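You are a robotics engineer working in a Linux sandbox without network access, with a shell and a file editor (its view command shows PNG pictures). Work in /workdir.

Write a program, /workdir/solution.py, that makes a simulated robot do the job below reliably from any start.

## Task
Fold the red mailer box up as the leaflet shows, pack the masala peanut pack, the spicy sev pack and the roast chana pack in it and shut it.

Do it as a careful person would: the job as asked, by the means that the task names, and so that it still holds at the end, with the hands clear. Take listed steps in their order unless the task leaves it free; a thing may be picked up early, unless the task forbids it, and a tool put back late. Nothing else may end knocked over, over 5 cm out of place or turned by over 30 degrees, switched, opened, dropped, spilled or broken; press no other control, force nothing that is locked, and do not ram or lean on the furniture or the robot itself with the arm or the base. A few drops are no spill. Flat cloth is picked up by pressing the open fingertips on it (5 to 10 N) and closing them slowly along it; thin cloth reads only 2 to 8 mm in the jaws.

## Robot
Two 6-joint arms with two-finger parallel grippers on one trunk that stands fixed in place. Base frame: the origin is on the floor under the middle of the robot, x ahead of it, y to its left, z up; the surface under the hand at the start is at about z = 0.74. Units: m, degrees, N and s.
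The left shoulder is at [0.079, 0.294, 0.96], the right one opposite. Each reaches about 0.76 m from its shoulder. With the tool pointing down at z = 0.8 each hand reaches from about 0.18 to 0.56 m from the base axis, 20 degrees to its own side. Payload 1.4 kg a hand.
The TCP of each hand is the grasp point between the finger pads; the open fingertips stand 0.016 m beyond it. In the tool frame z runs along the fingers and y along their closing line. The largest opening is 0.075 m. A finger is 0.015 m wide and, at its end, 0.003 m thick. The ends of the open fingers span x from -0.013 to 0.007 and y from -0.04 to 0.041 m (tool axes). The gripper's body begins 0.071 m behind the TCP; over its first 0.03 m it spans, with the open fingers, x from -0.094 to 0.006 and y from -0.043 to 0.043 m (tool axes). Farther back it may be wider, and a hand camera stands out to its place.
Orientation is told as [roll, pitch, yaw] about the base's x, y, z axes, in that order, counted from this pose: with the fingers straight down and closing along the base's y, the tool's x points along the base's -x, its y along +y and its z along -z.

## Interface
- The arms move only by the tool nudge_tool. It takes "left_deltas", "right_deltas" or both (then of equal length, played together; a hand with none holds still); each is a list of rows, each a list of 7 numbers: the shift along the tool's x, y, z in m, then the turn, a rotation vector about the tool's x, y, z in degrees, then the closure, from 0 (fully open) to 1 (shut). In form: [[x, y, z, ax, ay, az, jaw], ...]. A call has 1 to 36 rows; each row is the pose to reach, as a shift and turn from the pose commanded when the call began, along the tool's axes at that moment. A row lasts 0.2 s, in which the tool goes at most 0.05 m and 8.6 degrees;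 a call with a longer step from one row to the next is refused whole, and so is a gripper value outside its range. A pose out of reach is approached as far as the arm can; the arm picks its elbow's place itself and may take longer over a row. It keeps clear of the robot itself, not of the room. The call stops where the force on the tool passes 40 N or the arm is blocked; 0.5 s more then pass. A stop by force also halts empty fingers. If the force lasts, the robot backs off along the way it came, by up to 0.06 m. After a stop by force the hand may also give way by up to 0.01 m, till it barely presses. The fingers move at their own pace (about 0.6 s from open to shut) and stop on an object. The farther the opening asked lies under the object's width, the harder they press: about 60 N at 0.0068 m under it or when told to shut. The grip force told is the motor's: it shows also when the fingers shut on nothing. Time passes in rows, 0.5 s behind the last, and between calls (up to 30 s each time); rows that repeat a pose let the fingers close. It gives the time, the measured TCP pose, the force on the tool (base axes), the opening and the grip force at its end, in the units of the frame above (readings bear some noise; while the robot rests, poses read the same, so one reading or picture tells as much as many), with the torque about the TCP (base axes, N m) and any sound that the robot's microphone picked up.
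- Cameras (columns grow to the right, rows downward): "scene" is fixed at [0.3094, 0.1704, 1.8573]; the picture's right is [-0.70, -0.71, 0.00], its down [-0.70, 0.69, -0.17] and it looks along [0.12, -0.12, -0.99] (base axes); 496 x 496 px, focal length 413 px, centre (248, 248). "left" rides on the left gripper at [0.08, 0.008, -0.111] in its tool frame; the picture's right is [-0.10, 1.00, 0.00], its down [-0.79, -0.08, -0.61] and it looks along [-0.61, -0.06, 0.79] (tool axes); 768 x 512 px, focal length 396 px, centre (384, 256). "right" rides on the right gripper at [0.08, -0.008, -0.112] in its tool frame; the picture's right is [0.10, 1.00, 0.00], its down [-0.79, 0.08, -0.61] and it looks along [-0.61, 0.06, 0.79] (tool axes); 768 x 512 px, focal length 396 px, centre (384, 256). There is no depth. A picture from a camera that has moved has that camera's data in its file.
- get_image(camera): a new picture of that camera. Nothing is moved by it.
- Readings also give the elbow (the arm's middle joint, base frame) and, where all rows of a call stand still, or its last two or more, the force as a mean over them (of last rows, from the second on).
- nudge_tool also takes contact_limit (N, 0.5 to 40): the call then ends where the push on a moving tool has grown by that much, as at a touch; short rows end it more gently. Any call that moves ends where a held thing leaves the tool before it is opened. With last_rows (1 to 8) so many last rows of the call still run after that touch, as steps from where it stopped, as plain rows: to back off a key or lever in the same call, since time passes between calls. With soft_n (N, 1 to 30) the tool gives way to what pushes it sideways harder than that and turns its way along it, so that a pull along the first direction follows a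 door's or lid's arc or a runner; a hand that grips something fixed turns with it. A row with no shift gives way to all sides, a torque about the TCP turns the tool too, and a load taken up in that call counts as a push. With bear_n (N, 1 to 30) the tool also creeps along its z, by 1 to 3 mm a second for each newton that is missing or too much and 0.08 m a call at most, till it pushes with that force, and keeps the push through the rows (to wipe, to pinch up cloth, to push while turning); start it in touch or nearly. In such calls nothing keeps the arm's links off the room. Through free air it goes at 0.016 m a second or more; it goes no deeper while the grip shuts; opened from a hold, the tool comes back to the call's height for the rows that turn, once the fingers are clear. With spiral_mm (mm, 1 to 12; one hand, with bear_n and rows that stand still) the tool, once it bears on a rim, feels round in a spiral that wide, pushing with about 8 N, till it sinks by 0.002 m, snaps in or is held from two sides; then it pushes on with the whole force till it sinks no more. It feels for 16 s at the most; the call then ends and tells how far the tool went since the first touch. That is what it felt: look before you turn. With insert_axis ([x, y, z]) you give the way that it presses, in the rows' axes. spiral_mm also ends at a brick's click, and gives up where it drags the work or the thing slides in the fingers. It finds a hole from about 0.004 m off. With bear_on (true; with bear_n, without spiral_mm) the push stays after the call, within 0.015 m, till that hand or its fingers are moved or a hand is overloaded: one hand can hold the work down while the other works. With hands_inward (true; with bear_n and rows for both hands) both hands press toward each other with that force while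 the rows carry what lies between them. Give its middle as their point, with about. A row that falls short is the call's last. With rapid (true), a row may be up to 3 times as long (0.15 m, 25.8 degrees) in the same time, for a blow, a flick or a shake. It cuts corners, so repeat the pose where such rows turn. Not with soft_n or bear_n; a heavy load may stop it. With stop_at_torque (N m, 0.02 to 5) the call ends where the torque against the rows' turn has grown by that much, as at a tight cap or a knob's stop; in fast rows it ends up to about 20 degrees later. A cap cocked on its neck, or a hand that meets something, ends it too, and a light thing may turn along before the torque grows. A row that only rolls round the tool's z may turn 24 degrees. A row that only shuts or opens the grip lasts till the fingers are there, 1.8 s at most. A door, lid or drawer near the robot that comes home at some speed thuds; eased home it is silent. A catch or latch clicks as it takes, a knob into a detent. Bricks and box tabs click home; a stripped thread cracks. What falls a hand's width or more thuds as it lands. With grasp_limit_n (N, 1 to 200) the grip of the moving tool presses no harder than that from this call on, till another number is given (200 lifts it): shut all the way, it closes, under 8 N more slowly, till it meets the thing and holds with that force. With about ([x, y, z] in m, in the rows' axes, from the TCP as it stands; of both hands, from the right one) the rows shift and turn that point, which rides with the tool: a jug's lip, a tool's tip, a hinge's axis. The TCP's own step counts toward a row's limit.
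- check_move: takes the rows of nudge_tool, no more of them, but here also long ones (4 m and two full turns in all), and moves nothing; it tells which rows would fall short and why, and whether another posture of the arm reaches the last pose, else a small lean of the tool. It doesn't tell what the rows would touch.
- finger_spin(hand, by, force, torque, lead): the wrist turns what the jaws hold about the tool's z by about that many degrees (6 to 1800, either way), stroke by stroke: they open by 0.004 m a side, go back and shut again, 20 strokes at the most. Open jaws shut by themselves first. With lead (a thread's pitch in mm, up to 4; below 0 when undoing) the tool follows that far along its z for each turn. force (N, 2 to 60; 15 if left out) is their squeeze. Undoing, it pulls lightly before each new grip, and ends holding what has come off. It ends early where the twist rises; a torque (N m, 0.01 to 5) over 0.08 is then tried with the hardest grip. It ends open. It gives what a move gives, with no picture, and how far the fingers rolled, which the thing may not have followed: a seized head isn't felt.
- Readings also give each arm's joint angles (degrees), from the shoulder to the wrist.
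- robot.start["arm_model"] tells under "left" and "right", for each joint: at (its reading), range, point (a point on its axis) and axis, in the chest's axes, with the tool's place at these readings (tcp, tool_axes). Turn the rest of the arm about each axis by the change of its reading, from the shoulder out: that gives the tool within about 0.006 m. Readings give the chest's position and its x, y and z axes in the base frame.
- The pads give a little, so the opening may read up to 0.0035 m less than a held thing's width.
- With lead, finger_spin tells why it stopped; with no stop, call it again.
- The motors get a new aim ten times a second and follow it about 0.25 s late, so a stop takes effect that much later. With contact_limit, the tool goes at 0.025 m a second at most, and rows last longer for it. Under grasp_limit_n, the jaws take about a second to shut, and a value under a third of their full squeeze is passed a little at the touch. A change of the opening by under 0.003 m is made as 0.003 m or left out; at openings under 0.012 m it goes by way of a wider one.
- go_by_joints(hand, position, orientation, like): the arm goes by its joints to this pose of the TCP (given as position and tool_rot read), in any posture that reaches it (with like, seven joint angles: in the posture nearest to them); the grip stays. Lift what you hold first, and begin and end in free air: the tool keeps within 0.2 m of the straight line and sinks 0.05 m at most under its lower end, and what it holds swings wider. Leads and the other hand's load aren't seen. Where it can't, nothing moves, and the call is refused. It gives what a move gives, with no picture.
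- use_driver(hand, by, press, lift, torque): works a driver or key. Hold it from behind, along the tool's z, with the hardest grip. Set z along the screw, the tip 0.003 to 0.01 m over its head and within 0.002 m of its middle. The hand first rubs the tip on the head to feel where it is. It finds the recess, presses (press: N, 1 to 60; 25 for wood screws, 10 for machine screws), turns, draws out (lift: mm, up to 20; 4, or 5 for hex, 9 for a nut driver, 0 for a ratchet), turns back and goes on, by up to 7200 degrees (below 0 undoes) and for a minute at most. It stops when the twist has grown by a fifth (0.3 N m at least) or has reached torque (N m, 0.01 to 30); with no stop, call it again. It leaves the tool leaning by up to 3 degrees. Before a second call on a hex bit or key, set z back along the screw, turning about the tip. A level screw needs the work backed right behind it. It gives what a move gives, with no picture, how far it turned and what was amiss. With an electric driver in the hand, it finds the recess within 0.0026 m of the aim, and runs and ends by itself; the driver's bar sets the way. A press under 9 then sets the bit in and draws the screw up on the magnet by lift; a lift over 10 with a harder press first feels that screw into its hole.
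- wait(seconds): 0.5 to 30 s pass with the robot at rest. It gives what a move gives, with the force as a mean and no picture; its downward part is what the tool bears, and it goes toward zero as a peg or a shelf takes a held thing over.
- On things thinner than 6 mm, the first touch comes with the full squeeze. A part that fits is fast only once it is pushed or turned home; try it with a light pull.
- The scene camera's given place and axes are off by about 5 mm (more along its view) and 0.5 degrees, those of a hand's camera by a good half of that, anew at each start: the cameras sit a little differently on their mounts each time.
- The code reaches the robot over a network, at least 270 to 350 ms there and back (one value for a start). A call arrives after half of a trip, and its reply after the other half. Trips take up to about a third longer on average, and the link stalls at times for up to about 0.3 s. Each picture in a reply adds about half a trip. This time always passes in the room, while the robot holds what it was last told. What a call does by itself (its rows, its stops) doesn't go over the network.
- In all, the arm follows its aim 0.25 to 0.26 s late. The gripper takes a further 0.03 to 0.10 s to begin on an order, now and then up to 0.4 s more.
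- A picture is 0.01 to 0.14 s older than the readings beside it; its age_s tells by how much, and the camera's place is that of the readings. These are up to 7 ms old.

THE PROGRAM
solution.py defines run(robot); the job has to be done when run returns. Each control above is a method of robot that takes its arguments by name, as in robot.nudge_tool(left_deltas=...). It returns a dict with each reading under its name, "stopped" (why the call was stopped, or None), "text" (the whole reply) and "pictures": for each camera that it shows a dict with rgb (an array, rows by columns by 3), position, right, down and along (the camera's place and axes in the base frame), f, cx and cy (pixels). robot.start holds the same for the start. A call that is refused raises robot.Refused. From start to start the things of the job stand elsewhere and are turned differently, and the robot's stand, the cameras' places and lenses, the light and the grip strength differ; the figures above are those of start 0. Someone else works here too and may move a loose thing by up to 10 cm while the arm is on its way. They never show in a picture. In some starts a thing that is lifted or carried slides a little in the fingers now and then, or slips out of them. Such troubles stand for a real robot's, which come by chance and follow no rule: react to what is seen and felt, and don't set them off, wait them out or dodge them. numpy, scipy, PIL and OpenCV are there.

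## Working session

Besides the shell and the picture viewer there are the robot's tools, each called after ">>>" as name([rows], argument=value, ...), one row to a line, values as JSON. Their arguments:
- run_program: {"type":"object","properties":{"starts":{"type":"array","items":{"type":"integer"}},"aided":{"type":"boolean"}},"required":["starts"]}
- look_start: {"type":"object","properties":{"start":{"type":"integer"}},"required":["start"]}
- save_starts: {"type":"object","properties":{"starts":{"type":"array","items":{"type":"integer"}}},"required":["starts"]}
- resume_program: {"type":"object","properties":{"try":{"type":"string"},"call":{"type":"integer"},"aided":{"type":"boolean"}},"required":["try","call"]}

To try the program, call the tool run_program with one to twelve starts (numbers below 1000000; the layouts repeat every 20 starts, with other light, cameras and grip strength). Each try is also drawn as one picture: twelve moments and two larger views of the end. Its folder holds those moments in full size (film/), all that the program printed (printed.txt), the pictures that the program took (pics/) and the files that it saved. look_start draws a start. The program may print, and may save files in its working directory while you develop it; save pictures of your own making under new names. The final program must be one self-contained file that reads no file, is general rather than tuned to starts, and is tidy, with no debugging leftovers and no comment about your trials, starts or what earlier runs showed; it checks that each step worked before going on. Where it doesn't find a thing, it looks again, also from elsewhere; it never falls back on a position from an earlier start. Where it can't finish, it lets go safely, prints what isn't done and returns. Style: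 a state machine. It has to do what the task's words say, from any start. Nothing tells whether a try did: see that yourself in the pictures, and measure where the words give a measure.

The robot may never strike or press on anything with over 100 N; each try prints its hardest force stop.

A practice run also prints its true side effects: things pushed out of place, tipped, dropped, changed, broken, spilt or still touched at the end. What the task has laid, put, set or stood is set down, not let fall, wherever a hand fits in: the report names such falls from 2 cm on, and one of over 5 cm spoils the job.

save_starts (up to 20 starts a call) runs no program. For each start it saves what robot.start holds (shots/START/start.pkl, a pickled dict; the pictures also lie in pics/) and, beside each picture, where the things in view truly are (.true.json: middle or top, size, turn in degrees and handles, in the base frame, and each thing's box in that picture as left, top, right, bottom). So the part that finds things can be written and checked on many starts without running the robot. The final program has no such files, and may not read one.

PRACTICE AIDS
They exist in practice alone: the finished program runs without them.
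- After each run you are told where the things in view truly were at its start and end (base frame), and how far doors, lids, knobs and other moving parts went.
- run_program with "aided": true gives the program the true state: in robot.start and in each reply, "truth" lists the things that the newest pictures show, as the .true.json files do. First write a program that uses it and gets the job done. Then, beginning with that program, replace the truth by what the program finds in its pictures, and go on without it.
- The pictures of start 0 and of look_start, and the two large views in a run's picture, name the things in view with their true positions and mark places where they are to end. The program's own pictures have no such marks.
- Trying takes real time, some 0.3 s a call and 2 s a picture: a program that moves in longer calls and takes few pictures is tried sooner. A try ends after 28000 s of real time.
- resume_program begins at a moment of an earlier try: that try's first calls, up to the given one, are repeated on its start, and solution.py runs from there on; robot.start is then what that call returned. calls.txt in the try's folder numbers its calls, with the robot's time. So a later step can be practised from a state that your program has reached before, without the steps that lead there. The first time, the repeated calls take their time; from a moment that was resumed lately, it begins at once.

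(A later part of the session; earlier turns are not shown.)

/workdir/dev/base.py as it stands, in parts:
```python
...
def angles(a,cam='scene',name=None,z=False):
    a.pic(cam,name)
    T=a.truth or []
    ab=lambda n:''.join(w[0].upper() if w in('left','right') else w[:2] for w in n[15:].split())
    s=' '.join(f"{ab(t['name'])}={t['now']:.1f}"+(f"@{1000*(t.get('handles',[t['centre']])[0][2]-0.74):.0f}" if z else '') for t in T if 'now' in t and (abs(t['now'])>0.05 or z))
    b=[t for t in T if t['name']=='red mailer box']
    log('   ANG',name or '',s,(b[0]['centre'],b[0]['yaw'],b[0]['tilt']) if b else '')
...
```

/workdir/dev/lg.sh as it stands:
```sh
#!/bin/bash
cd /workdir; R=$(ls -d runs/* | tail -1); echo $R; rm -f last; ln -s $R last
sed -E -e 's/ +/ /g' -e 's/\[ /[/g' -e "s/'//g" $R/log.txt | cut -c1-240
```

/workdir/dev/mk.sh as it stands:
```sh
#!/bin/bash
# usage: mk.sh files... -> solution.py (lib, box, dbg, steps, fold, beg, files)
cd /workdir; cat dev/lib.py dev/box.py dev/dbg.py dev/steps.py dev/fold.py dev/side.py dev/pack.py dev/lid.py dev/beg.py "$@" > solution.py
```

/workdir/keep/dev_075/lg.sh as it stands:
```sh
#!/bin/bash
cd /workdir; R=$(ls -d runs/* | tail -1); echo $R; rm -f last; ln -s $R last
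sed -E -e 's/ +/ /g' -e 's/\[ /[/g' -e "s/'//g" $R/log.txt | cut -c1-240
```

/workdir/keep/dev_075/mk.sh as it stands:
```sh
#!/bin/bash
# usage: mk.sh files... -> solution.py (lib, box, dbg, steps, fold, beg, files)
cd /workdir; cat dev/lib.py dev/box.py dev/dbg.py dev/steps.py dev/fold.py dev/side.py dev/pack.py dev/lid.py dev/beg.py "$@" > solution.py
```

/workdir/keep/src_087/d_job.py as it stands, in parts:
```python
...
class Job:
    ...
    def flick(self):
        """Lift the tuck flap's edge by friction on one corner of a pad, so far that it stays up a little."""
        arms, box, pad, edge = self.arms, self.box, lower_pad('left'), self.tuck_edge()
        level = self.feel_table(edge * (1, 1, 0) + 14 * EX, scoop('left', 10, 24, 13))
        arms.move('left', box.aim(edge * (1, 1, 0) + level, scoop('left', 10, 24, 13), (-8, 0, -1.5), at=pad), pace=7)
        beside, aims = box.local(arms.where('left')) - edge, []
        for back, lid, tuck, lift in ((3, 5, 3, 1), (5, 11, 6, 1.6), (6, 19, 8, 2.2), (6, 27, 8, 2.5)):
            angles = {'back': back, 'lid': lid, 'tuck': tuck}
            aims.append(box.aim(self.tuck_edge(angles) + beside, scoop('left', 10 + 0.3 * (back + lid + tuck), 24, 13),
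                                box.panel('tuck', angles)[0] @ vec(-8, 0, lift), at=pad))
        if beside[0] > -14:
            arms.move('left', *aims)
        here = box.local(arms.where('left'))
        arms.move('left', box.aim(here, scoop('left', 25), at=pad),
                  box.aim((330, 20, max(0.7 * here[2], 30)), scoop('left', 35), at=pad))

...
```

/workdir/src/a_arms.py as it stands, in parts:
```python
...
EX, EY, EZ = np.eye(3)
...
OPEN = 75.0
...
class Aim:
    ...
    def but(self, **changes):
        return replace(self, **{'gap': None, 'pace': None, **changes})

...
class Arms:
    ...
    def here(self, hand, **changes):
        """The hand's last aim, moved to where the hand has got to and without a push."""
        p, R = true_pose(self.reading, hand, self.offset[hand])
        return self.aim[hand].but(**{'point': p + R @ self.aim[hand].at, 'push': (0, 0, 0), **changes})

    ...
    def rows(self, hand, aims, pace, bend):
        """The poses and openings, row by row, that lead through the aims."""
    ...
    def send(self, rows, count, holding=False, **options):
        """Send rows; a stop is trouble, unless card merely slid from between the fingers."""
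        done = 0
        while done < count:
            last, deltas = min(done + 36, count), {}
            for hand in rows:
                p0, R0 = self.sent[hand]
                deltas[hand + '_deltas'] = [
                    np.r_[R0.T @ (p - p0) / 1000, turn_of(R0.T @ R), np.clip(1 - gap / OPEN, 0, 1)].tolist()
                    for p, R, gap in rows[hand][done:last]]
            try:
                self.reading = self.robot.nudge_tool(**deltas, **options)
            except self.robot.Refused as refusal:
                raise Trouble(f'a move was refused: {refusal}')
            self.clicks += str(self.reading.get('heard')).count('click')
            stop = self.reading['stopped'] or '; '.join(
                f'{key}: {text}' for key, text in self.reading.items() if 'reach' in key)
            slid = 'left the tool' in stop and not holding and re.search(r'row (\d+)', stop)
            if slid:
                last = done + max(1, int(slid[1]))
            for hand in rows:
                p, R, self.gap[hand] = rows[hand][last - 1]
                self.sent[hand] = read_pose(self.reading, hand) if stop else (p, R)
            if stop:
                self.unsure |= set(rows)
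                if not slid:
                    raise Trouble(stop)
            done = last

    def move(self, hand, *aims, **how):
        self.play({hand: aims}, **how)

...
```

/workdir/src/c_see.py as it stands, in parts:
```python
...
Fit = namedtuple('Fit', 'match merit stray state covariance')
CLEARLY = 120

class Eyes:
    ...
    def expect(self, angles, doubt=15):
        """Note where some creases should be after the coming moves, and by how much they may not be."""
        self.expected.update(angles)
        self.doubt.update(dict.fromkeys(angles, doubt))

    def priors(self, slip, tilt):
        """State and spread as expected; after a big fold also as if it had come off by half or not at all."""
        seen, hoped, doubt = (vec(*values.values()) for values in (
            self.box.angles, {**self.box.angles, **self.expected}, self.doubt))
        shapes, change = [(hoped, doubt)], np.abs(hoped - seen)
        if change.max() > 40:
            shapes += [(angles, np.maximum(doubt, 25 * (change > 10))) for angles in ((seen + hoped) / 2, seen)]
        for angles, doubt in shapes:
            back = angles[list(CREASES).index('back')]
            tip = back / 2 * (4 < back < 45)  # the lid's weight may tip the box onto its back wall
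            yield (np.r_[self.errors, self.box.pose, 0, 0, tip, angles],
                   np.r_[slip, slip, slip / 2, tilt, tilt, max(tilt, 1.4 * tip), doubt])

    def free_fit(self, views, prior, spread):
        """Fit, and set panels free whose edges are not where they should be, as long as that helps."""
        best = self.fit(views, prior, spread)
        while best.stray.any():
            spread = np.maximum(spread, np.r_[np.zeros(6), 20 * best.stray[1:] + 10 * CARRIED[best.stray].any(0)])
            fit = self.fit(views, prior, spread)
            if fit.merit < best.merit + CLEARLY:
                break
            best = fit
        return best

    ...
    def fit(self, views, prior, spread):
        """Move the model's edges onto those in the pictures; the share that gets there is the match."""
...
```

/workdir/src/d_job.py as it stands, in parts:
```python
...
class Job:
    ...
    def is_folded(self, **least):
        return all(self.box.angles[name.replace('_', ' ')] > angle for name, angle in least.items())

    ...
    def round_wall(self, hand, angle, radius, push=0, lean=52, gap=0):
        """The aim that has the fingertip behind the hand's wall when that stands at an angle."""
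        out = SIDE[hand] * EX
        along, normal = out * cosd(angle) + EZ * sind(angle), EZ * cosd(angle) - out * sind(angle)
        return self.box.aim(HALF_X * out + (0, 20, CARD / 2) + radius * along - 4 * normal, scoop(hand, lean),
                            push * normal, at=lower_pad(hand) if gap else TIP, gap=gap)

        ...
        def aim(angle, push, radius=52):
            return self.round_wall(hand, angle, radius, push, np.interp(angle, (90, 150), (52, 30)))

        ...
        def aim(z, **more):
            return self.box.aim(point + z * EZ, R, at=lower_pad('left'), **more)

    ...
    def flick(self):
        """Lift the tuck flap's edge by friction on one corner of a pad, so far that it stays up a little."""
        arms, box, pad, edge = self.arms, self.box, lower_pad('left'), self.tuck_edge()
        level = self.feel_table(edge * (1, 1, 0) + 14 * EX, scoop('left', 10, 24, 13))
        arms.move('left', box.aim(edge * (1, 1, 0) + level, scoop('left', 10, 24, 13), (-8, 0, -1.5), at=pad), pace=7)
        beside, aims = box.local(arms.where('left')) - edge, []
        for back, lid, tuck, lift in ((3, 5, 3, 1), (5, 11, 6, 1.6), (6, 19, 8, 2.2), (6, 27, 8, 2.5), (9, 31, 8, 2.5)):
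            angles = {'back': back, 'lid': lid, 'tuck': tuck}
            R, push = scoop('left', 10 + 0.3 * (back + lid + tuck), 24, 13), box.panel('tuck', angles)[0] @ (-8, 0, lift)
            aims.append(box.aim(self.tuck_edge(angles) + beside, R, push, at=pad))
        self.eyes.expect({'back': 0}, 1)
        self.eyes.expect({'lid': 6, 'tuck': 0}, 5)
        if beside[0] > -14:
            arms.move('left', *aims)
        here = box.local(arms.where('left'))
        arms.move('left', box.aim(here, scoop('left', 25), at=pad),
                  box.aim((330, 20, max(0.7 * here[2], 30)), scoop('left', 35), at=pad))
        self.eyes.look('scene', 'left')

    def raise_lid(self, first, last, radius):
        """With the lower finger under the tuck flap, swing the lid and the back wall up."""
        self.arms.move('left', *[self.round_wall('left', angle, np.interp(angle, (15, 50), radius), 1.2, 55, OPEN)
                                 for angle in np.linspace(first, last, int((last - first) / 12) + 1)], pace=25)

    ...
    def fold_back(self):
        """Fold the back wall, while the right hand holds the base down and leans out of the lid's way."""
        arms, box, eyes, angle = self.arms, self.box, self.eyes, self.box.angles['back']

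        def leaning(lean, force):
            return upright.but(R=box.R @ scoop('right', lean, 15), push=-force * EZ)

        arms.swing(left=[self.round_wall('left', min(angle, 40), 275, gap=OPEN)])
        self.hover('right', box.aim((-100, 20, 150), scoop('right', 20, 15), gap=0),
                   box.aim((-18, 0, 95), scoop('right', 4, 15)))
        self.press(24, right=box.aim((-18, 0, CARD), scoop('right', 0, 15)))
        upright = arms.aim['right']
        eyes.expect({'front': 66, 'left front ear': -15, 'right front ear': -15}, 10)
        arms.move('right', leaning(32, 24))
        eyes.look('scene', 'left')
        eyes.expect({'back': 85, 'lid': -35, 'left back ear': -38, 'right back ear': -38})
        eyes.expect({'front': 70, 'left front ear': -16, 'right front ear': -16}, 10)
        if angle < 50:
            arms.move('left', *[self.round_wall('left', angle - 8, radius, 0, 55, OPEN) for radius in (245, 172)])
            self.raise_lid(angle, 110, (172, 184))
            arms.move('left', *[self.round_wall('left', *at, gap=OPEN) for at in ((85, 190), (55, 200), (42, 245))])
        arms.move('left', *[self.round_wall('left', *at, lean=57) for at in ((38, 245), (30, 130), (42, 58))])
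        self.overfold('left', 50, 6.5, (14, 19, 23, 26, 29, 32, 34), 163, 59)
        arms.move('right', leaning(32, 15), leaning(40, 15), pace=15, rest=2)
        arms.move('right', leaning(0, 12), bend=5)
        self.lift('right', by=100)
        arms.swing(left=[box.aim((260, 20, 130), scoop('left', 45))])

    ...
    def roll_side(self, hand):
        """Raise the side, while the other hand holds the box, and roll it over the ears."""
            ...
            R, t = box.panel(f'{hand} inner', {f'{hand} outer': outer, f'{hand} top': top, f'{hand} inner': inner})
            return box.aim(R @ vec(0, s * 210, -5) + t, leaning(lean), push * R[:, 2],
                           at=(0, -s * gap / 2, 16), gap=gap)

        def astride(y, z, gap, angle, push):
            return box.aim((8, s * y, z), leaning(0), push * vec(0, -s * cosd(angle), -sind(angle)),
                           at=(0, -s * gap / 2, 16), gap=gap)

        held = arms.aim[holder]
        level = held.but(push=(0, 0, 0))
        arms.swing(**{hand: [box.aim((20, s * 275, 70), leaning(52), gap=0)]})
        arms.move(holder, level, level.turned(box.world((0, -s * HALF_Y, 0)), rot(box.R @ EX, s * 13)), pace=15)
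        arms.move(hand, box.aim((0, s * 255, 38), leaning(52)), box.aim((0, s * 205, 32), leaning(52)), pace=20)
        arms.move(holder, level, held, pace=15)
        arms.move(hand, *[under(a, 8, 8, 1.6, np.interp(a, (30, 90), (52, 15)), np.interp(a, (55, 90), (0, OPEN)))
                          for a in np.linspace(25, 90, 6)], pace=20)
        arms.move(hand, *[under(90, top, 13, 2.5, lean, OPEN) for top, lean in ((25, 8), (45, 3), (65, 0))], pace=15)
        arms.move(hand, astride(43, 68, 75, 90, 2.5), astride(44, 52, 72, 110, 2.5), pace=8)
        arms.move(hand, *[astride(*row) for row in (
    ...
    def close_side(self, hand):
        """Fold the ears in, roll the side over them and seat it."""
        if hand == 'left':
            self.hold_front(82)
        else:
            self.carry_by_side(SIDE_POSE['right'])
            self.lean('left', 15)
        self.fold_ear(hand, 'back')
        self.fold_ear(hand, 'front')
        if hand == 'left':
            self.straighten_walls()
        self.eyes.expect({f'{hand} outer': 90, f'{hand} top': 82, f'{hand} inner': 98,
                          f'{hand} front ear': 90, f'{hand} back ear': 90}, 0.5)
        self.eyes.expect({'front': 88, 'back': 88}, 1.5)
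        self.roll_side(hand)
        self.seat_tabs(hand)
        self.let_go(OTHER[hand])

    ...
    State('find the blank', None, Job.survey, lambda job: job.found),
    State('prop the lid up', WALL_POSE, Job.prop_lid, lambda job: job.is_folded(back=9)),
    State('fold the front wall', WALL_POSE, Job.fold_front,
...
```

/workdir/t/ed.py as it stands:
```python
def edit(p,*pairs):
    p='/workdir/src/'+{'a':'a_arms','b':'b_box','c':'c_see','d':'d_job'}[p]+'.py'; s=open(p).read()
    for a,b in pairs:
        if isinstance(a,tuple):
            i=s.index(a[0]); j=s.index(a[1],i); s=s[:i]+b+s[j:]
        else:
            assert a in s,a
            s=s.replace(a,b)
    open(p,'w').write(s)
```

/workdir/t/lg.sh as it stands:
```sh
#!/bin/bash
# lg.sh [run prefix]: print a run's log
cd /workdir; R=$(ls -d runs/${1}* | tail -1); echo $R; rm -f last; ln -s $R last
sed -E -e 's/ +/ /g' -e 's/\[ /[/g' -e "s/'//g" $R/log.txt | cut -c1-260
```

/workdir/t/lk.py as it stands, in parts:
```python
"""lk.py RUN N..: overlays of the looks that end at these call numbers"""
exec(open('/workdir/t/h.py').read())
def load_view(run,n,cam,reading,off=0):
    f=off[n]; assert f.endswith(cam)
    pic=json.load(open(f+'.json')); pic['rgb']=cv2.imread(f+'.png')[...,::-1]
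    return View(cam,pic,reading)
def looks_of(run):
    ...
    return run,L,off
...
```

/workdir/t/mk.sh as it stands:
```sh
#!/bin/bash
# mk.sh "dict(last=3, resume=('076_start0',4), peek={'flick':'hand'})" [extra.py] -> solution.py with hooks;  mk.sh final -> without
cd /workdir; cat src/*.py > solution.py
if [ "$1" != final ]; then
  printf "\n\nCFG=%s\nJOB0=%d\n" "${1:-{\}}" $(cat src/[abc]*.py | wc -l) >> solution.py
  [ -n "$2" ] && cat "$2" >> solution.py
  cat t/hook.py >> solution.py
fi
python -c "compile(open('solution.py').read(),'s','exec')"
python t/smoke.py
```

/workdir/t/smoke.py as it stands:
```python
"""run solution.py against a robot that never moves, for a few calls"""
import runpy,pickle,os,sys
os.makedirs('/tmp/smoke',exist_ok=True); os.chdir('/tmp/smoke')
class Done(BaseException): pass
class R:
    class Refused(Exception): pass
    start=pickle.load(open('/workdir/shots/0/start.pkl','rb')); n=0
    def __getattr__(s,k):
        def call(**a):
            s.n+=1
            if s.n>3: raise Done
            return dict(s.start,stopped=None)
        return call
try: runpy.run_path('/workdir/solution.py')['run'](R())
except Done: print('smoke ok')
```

View /tmp/m.png

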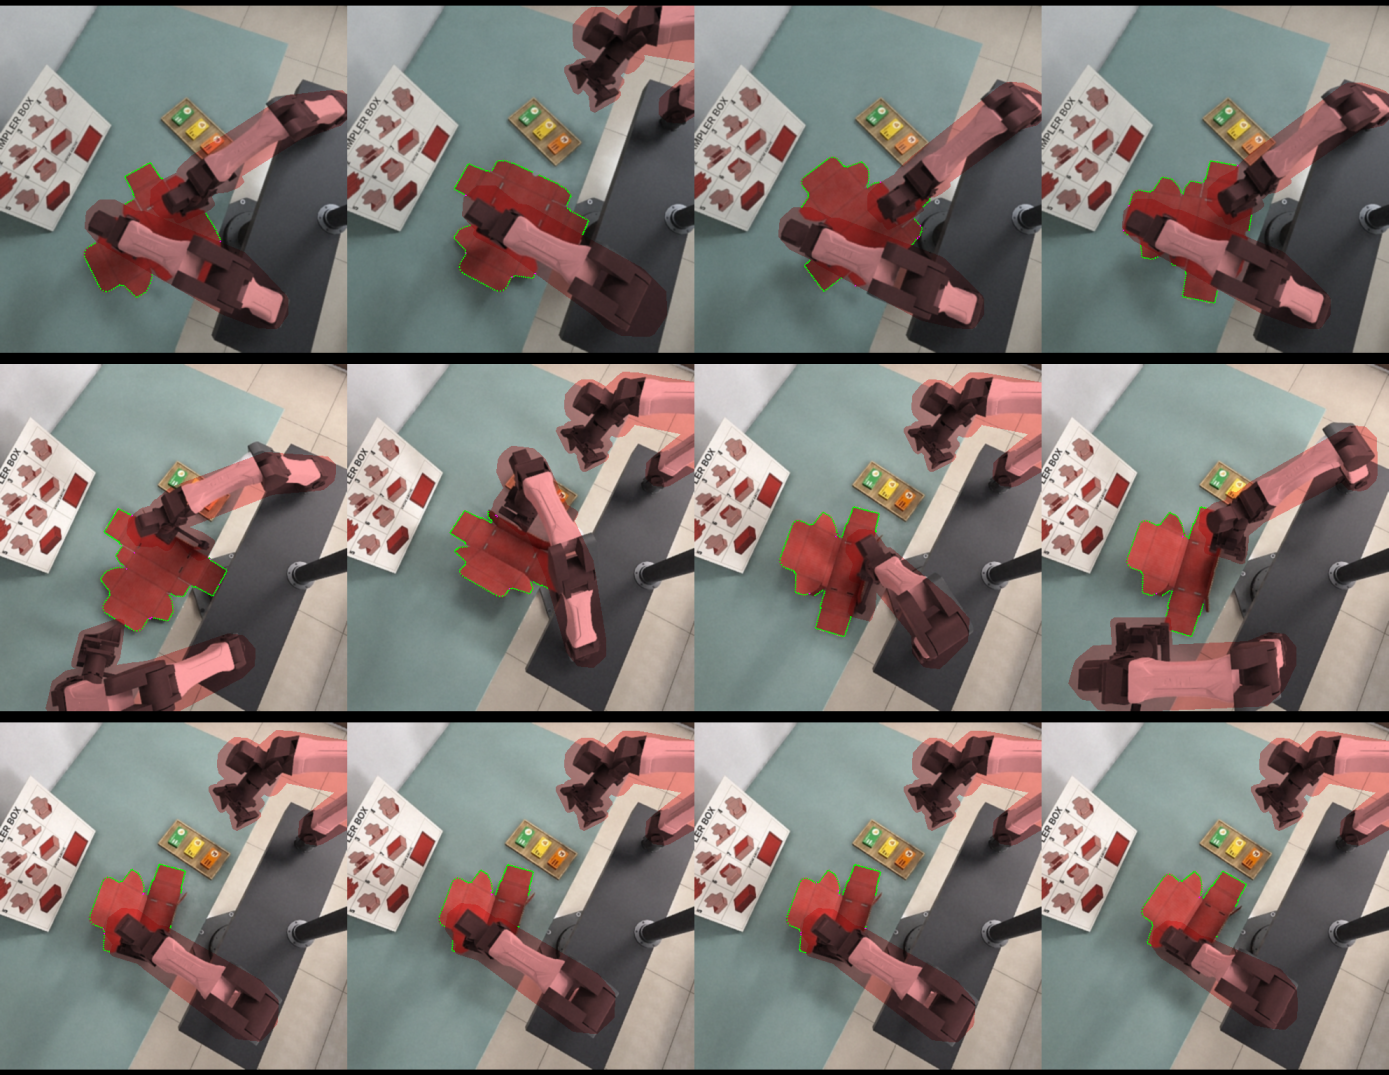

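```bash
cd /workdir; for r in 090_start12 090_start16 087_start9 087_start7 087_start4; do echo $r; python t/refit.py $r 2>&1 | grep "(" | cut -c1-200 | tail -12; done;  python t/refit.py 090_start11 128 154 157 162 168 181 188 260 268 296 299 335 2>&1 | tail -20
```

```text
090_start12
212 inspect:97 16557/0.88 16739/0.92 16899/0.94 16653/0.93 [15.9 -2.   0. ] left top:40(76) left inner:48(104)
396 inspect:97 7892/0.94 [16.5 -1.9  0.3] left wing:93(87)
417 inspect:97 6627/0.93 [16.6 -1.9  0.1] right wing:93(87)
090_start16
168 carry:208/ 19767/0.91 [-13.1   2.3   1.6] front:79(72)
087_start9
133 carry:117/ 14103/0.97 [-2.7  2.1 -0.4] front:73(78)
191 hover:87/t 15082/0.89 15405/0.87 [-1.   2.6 -1. ] front:126(86)
410 shut:665 6584/0.79 [-1.9  0.5 -0. ] left wing:84(89)
087_start7
133 carry:117/ 15549/0.98 [-1.8 -0.5  0.6] front:72(78)
410 shut:665 7679/0.87 [0.8 0.1 0.8] left wing:80(89) right wing:81(89)
420 inspect:79 4982/0.87 5449/0.81 5418/0.86 [2.5 1.4 0.9] left wing:80(89) right wing:81(89)
424 inspect:79 4976/0.88 [1.8 0.9 1. ] lid:75(91) left wing:80(89) right wing:81(89)
427 hover:87/t 5925/0.86 [1.9 1.1 1. ] lid:75(91) left wing:80(89) right wing:81(89)
443 shut:665 7465/0.87 [2.9 0.2 0.1] lid:99(92) left wing:80(89) right wing:81(88)
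087_start4
132 carry:117/ 15464/0.98 [-11.   -4.9  -0.5] front:67(78)
190 hover:87/t 15311/0.90 15542/0.87 [-8.9 -4.4 -0.8] front:123(86)
128 inspect:97 16817/0.88 18030/0.97 16754/0.87 16688/0.89 16456/0.82 16541/0.83 [-6.9  1.3  0.3]
154 inspect:97 16387/0.91 16626/0.94 16838/0.94 16537/0.93 16211/0.90 16590/0.93 16929/0.93 16739/0.91 15576/0.85 15495/0.83 [-7.   1.   0.3] tuck:12(52)
157 confirm:10 14351/0.83 15439/0.95 [-6.7  0.5  0.3]
162 carry:208/ 11096/0.85 11520/0.85 11526/0.85 [-7.3  0.6  0.5]
168 inspect:97 16071/0.82 18025/0.95 [-6.7  0.6  0.5]
181 fold_ear:4 11205/0.82 11891/0.85 11556/0.83 11363/0.63 12211/0.80 10803/0.77 12490/0.89 [-6.9  0.6  0.3] left back ear:49(85)
188 fold_ear:4 11431/0.66 12280/0.82 11389/0.64 12283/0.80 12285/0.80 11341/0.65 12232/0.82 [-7.   1.2  0.3] left wing:-13(0)
260 carry:208/ 6603/0.76 8066/0.90 7140/0.65 7560/0.74 6270/0.43 7080/0.78 7174/0.79 [-8.   0.6  0.4] tuck:40(51)
268 fold_ear:4 8312/0.70 8409/0.73 8202/0.68 8284/0.67 8272/0.67 8320/0.69 [-8.8 -1.8  0.5]
296 inspect:97 8724/0.49 10226/0.67 12893/0.78 11341/0.64 13804/0.90 11322/0.63 13827/0.91 [-5.9  1.7  0.7] right inner:20(-0)
299 confirm:10 13132/0.56 14099/0.82 14135/0.82 13142/0.56 13935/0.79 14473/0.88 12475/0.27 13131/0.38 13265/0.39 13222/0.36 [-5.5  0.9  0.1] tuck:34(51) right wing:23(34)
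335 inspect:97 12843/0.73 12608/0.78 12858/0.73 13772/0.90 11746/0.63 13738/0.89 13670/0.91 [-5.7  1.7  0.5]
```

```bash
cd /workdir; t/lg.sh 090_start15 | grep -E "fold_back:39[3-5]" | head -3; python - <<'E'
exec(open('/workdir/t/ed.py').read())
edit('c',("            if fit.merit < best.merit + CLEARLY:","            if fit.merit < best.merit + CLEARLY or fit.match < best.match:"),("CLEARLY = 120","CLEARLY = 150"),
("""    def priors(self""","""    def know(self, angles, doubt):
        \"\"\"Note where the fingers have felt some creases to be.\"\"\"
        self.box.angles.update(angles)
        self.expect(angles, doubt)

    def priors(self"""))
edit('a',("""            if slid:
                last = done + max(1, int(slid[1]))
            for hand in rows:
                p, R, self.gap[hand] = rows[hand][last - 1]
""","""            if slid:
                last, holding = done + max(0, int(slid[1]) - 1), True
            for hand in rows:
                p, R, self.gap[hand] = rows[hand][max(0, last - 1)]
"""))
edit('d',("(6, 27, 8, 2.5), (9, 31, 8, 2.5)):","(6, 27, 8, 2.5)):"),
("lambda job: job.is_folded(back=9)),","lambda job: job.is_folded(back=7) or job.is_folded(front=25)),"),
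("""            arms.move('left', *[self.round_wall('left', angle - 8, radius, 0, 55, OPEN) for radius in (245, 172)])
            self.raise_lid(angle, 110, (172, 184))
""","""            slope = max(15, angle + 0.6 * box.angles['lid'])
            arms.move('left', *[self.round_wall('left', slope - 10, radius, 0, 55, OPEN) for radius in (245, 172)])
            self.raise_lid(slope, 110, (172, 184))
"""),
("""        held = arms.aim[holder]
        level = held.but(push=(0, 0, 0))
""","""        level = arms.here(holder)
        held = level.but(push=-15 * EZ)
"""),
("""        self.eyes.expect({f'{hand} outer': 90, f'{hand} top': 82, f'{hand} inner': 98,
                          f'{hand} front ear': 90, f'{hand} back ear': 90}, 0.5)
        self.eyes.expect({'front': 88, 'back': 88}, 1.5)
        self.roll_side(hand)
""","""        closed = {f'{hand} outer': 90, f'{hand} top': 85, f'{hand} inner': 95,
                  f'{hand} front ear': 90, f'{hand} back ear': 90}
        self.eyes.expect(closed)
        self.eyes.expect({'front': 88, 'back': 88}, 1.5)
        self.roll_side(hand)
        self.eyes.know(closed, 0.5)
"""))
E
grep -n "left the tool" runs/087*/log.txt runs/090*/log.txt | sed -E 's/.*! [0-9]+ //; s/\{.*(row [0-9]+).*/\1/' | sort | uniq -c | sort -rn | head -20
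```

```text
m #130 fold_back:394 l at[230 13 6] e[1 -7 5] w75
m #131 raise_lid:323/fold_back:395 l at[-3 18 180] e[0 -2 4] w75
      1 hover:104/stow:657 row 7
```

```bash
cd /workdir; t/mk.sh "dict()"; cp -r src keep/src_091
```

```text
smoke ok
```

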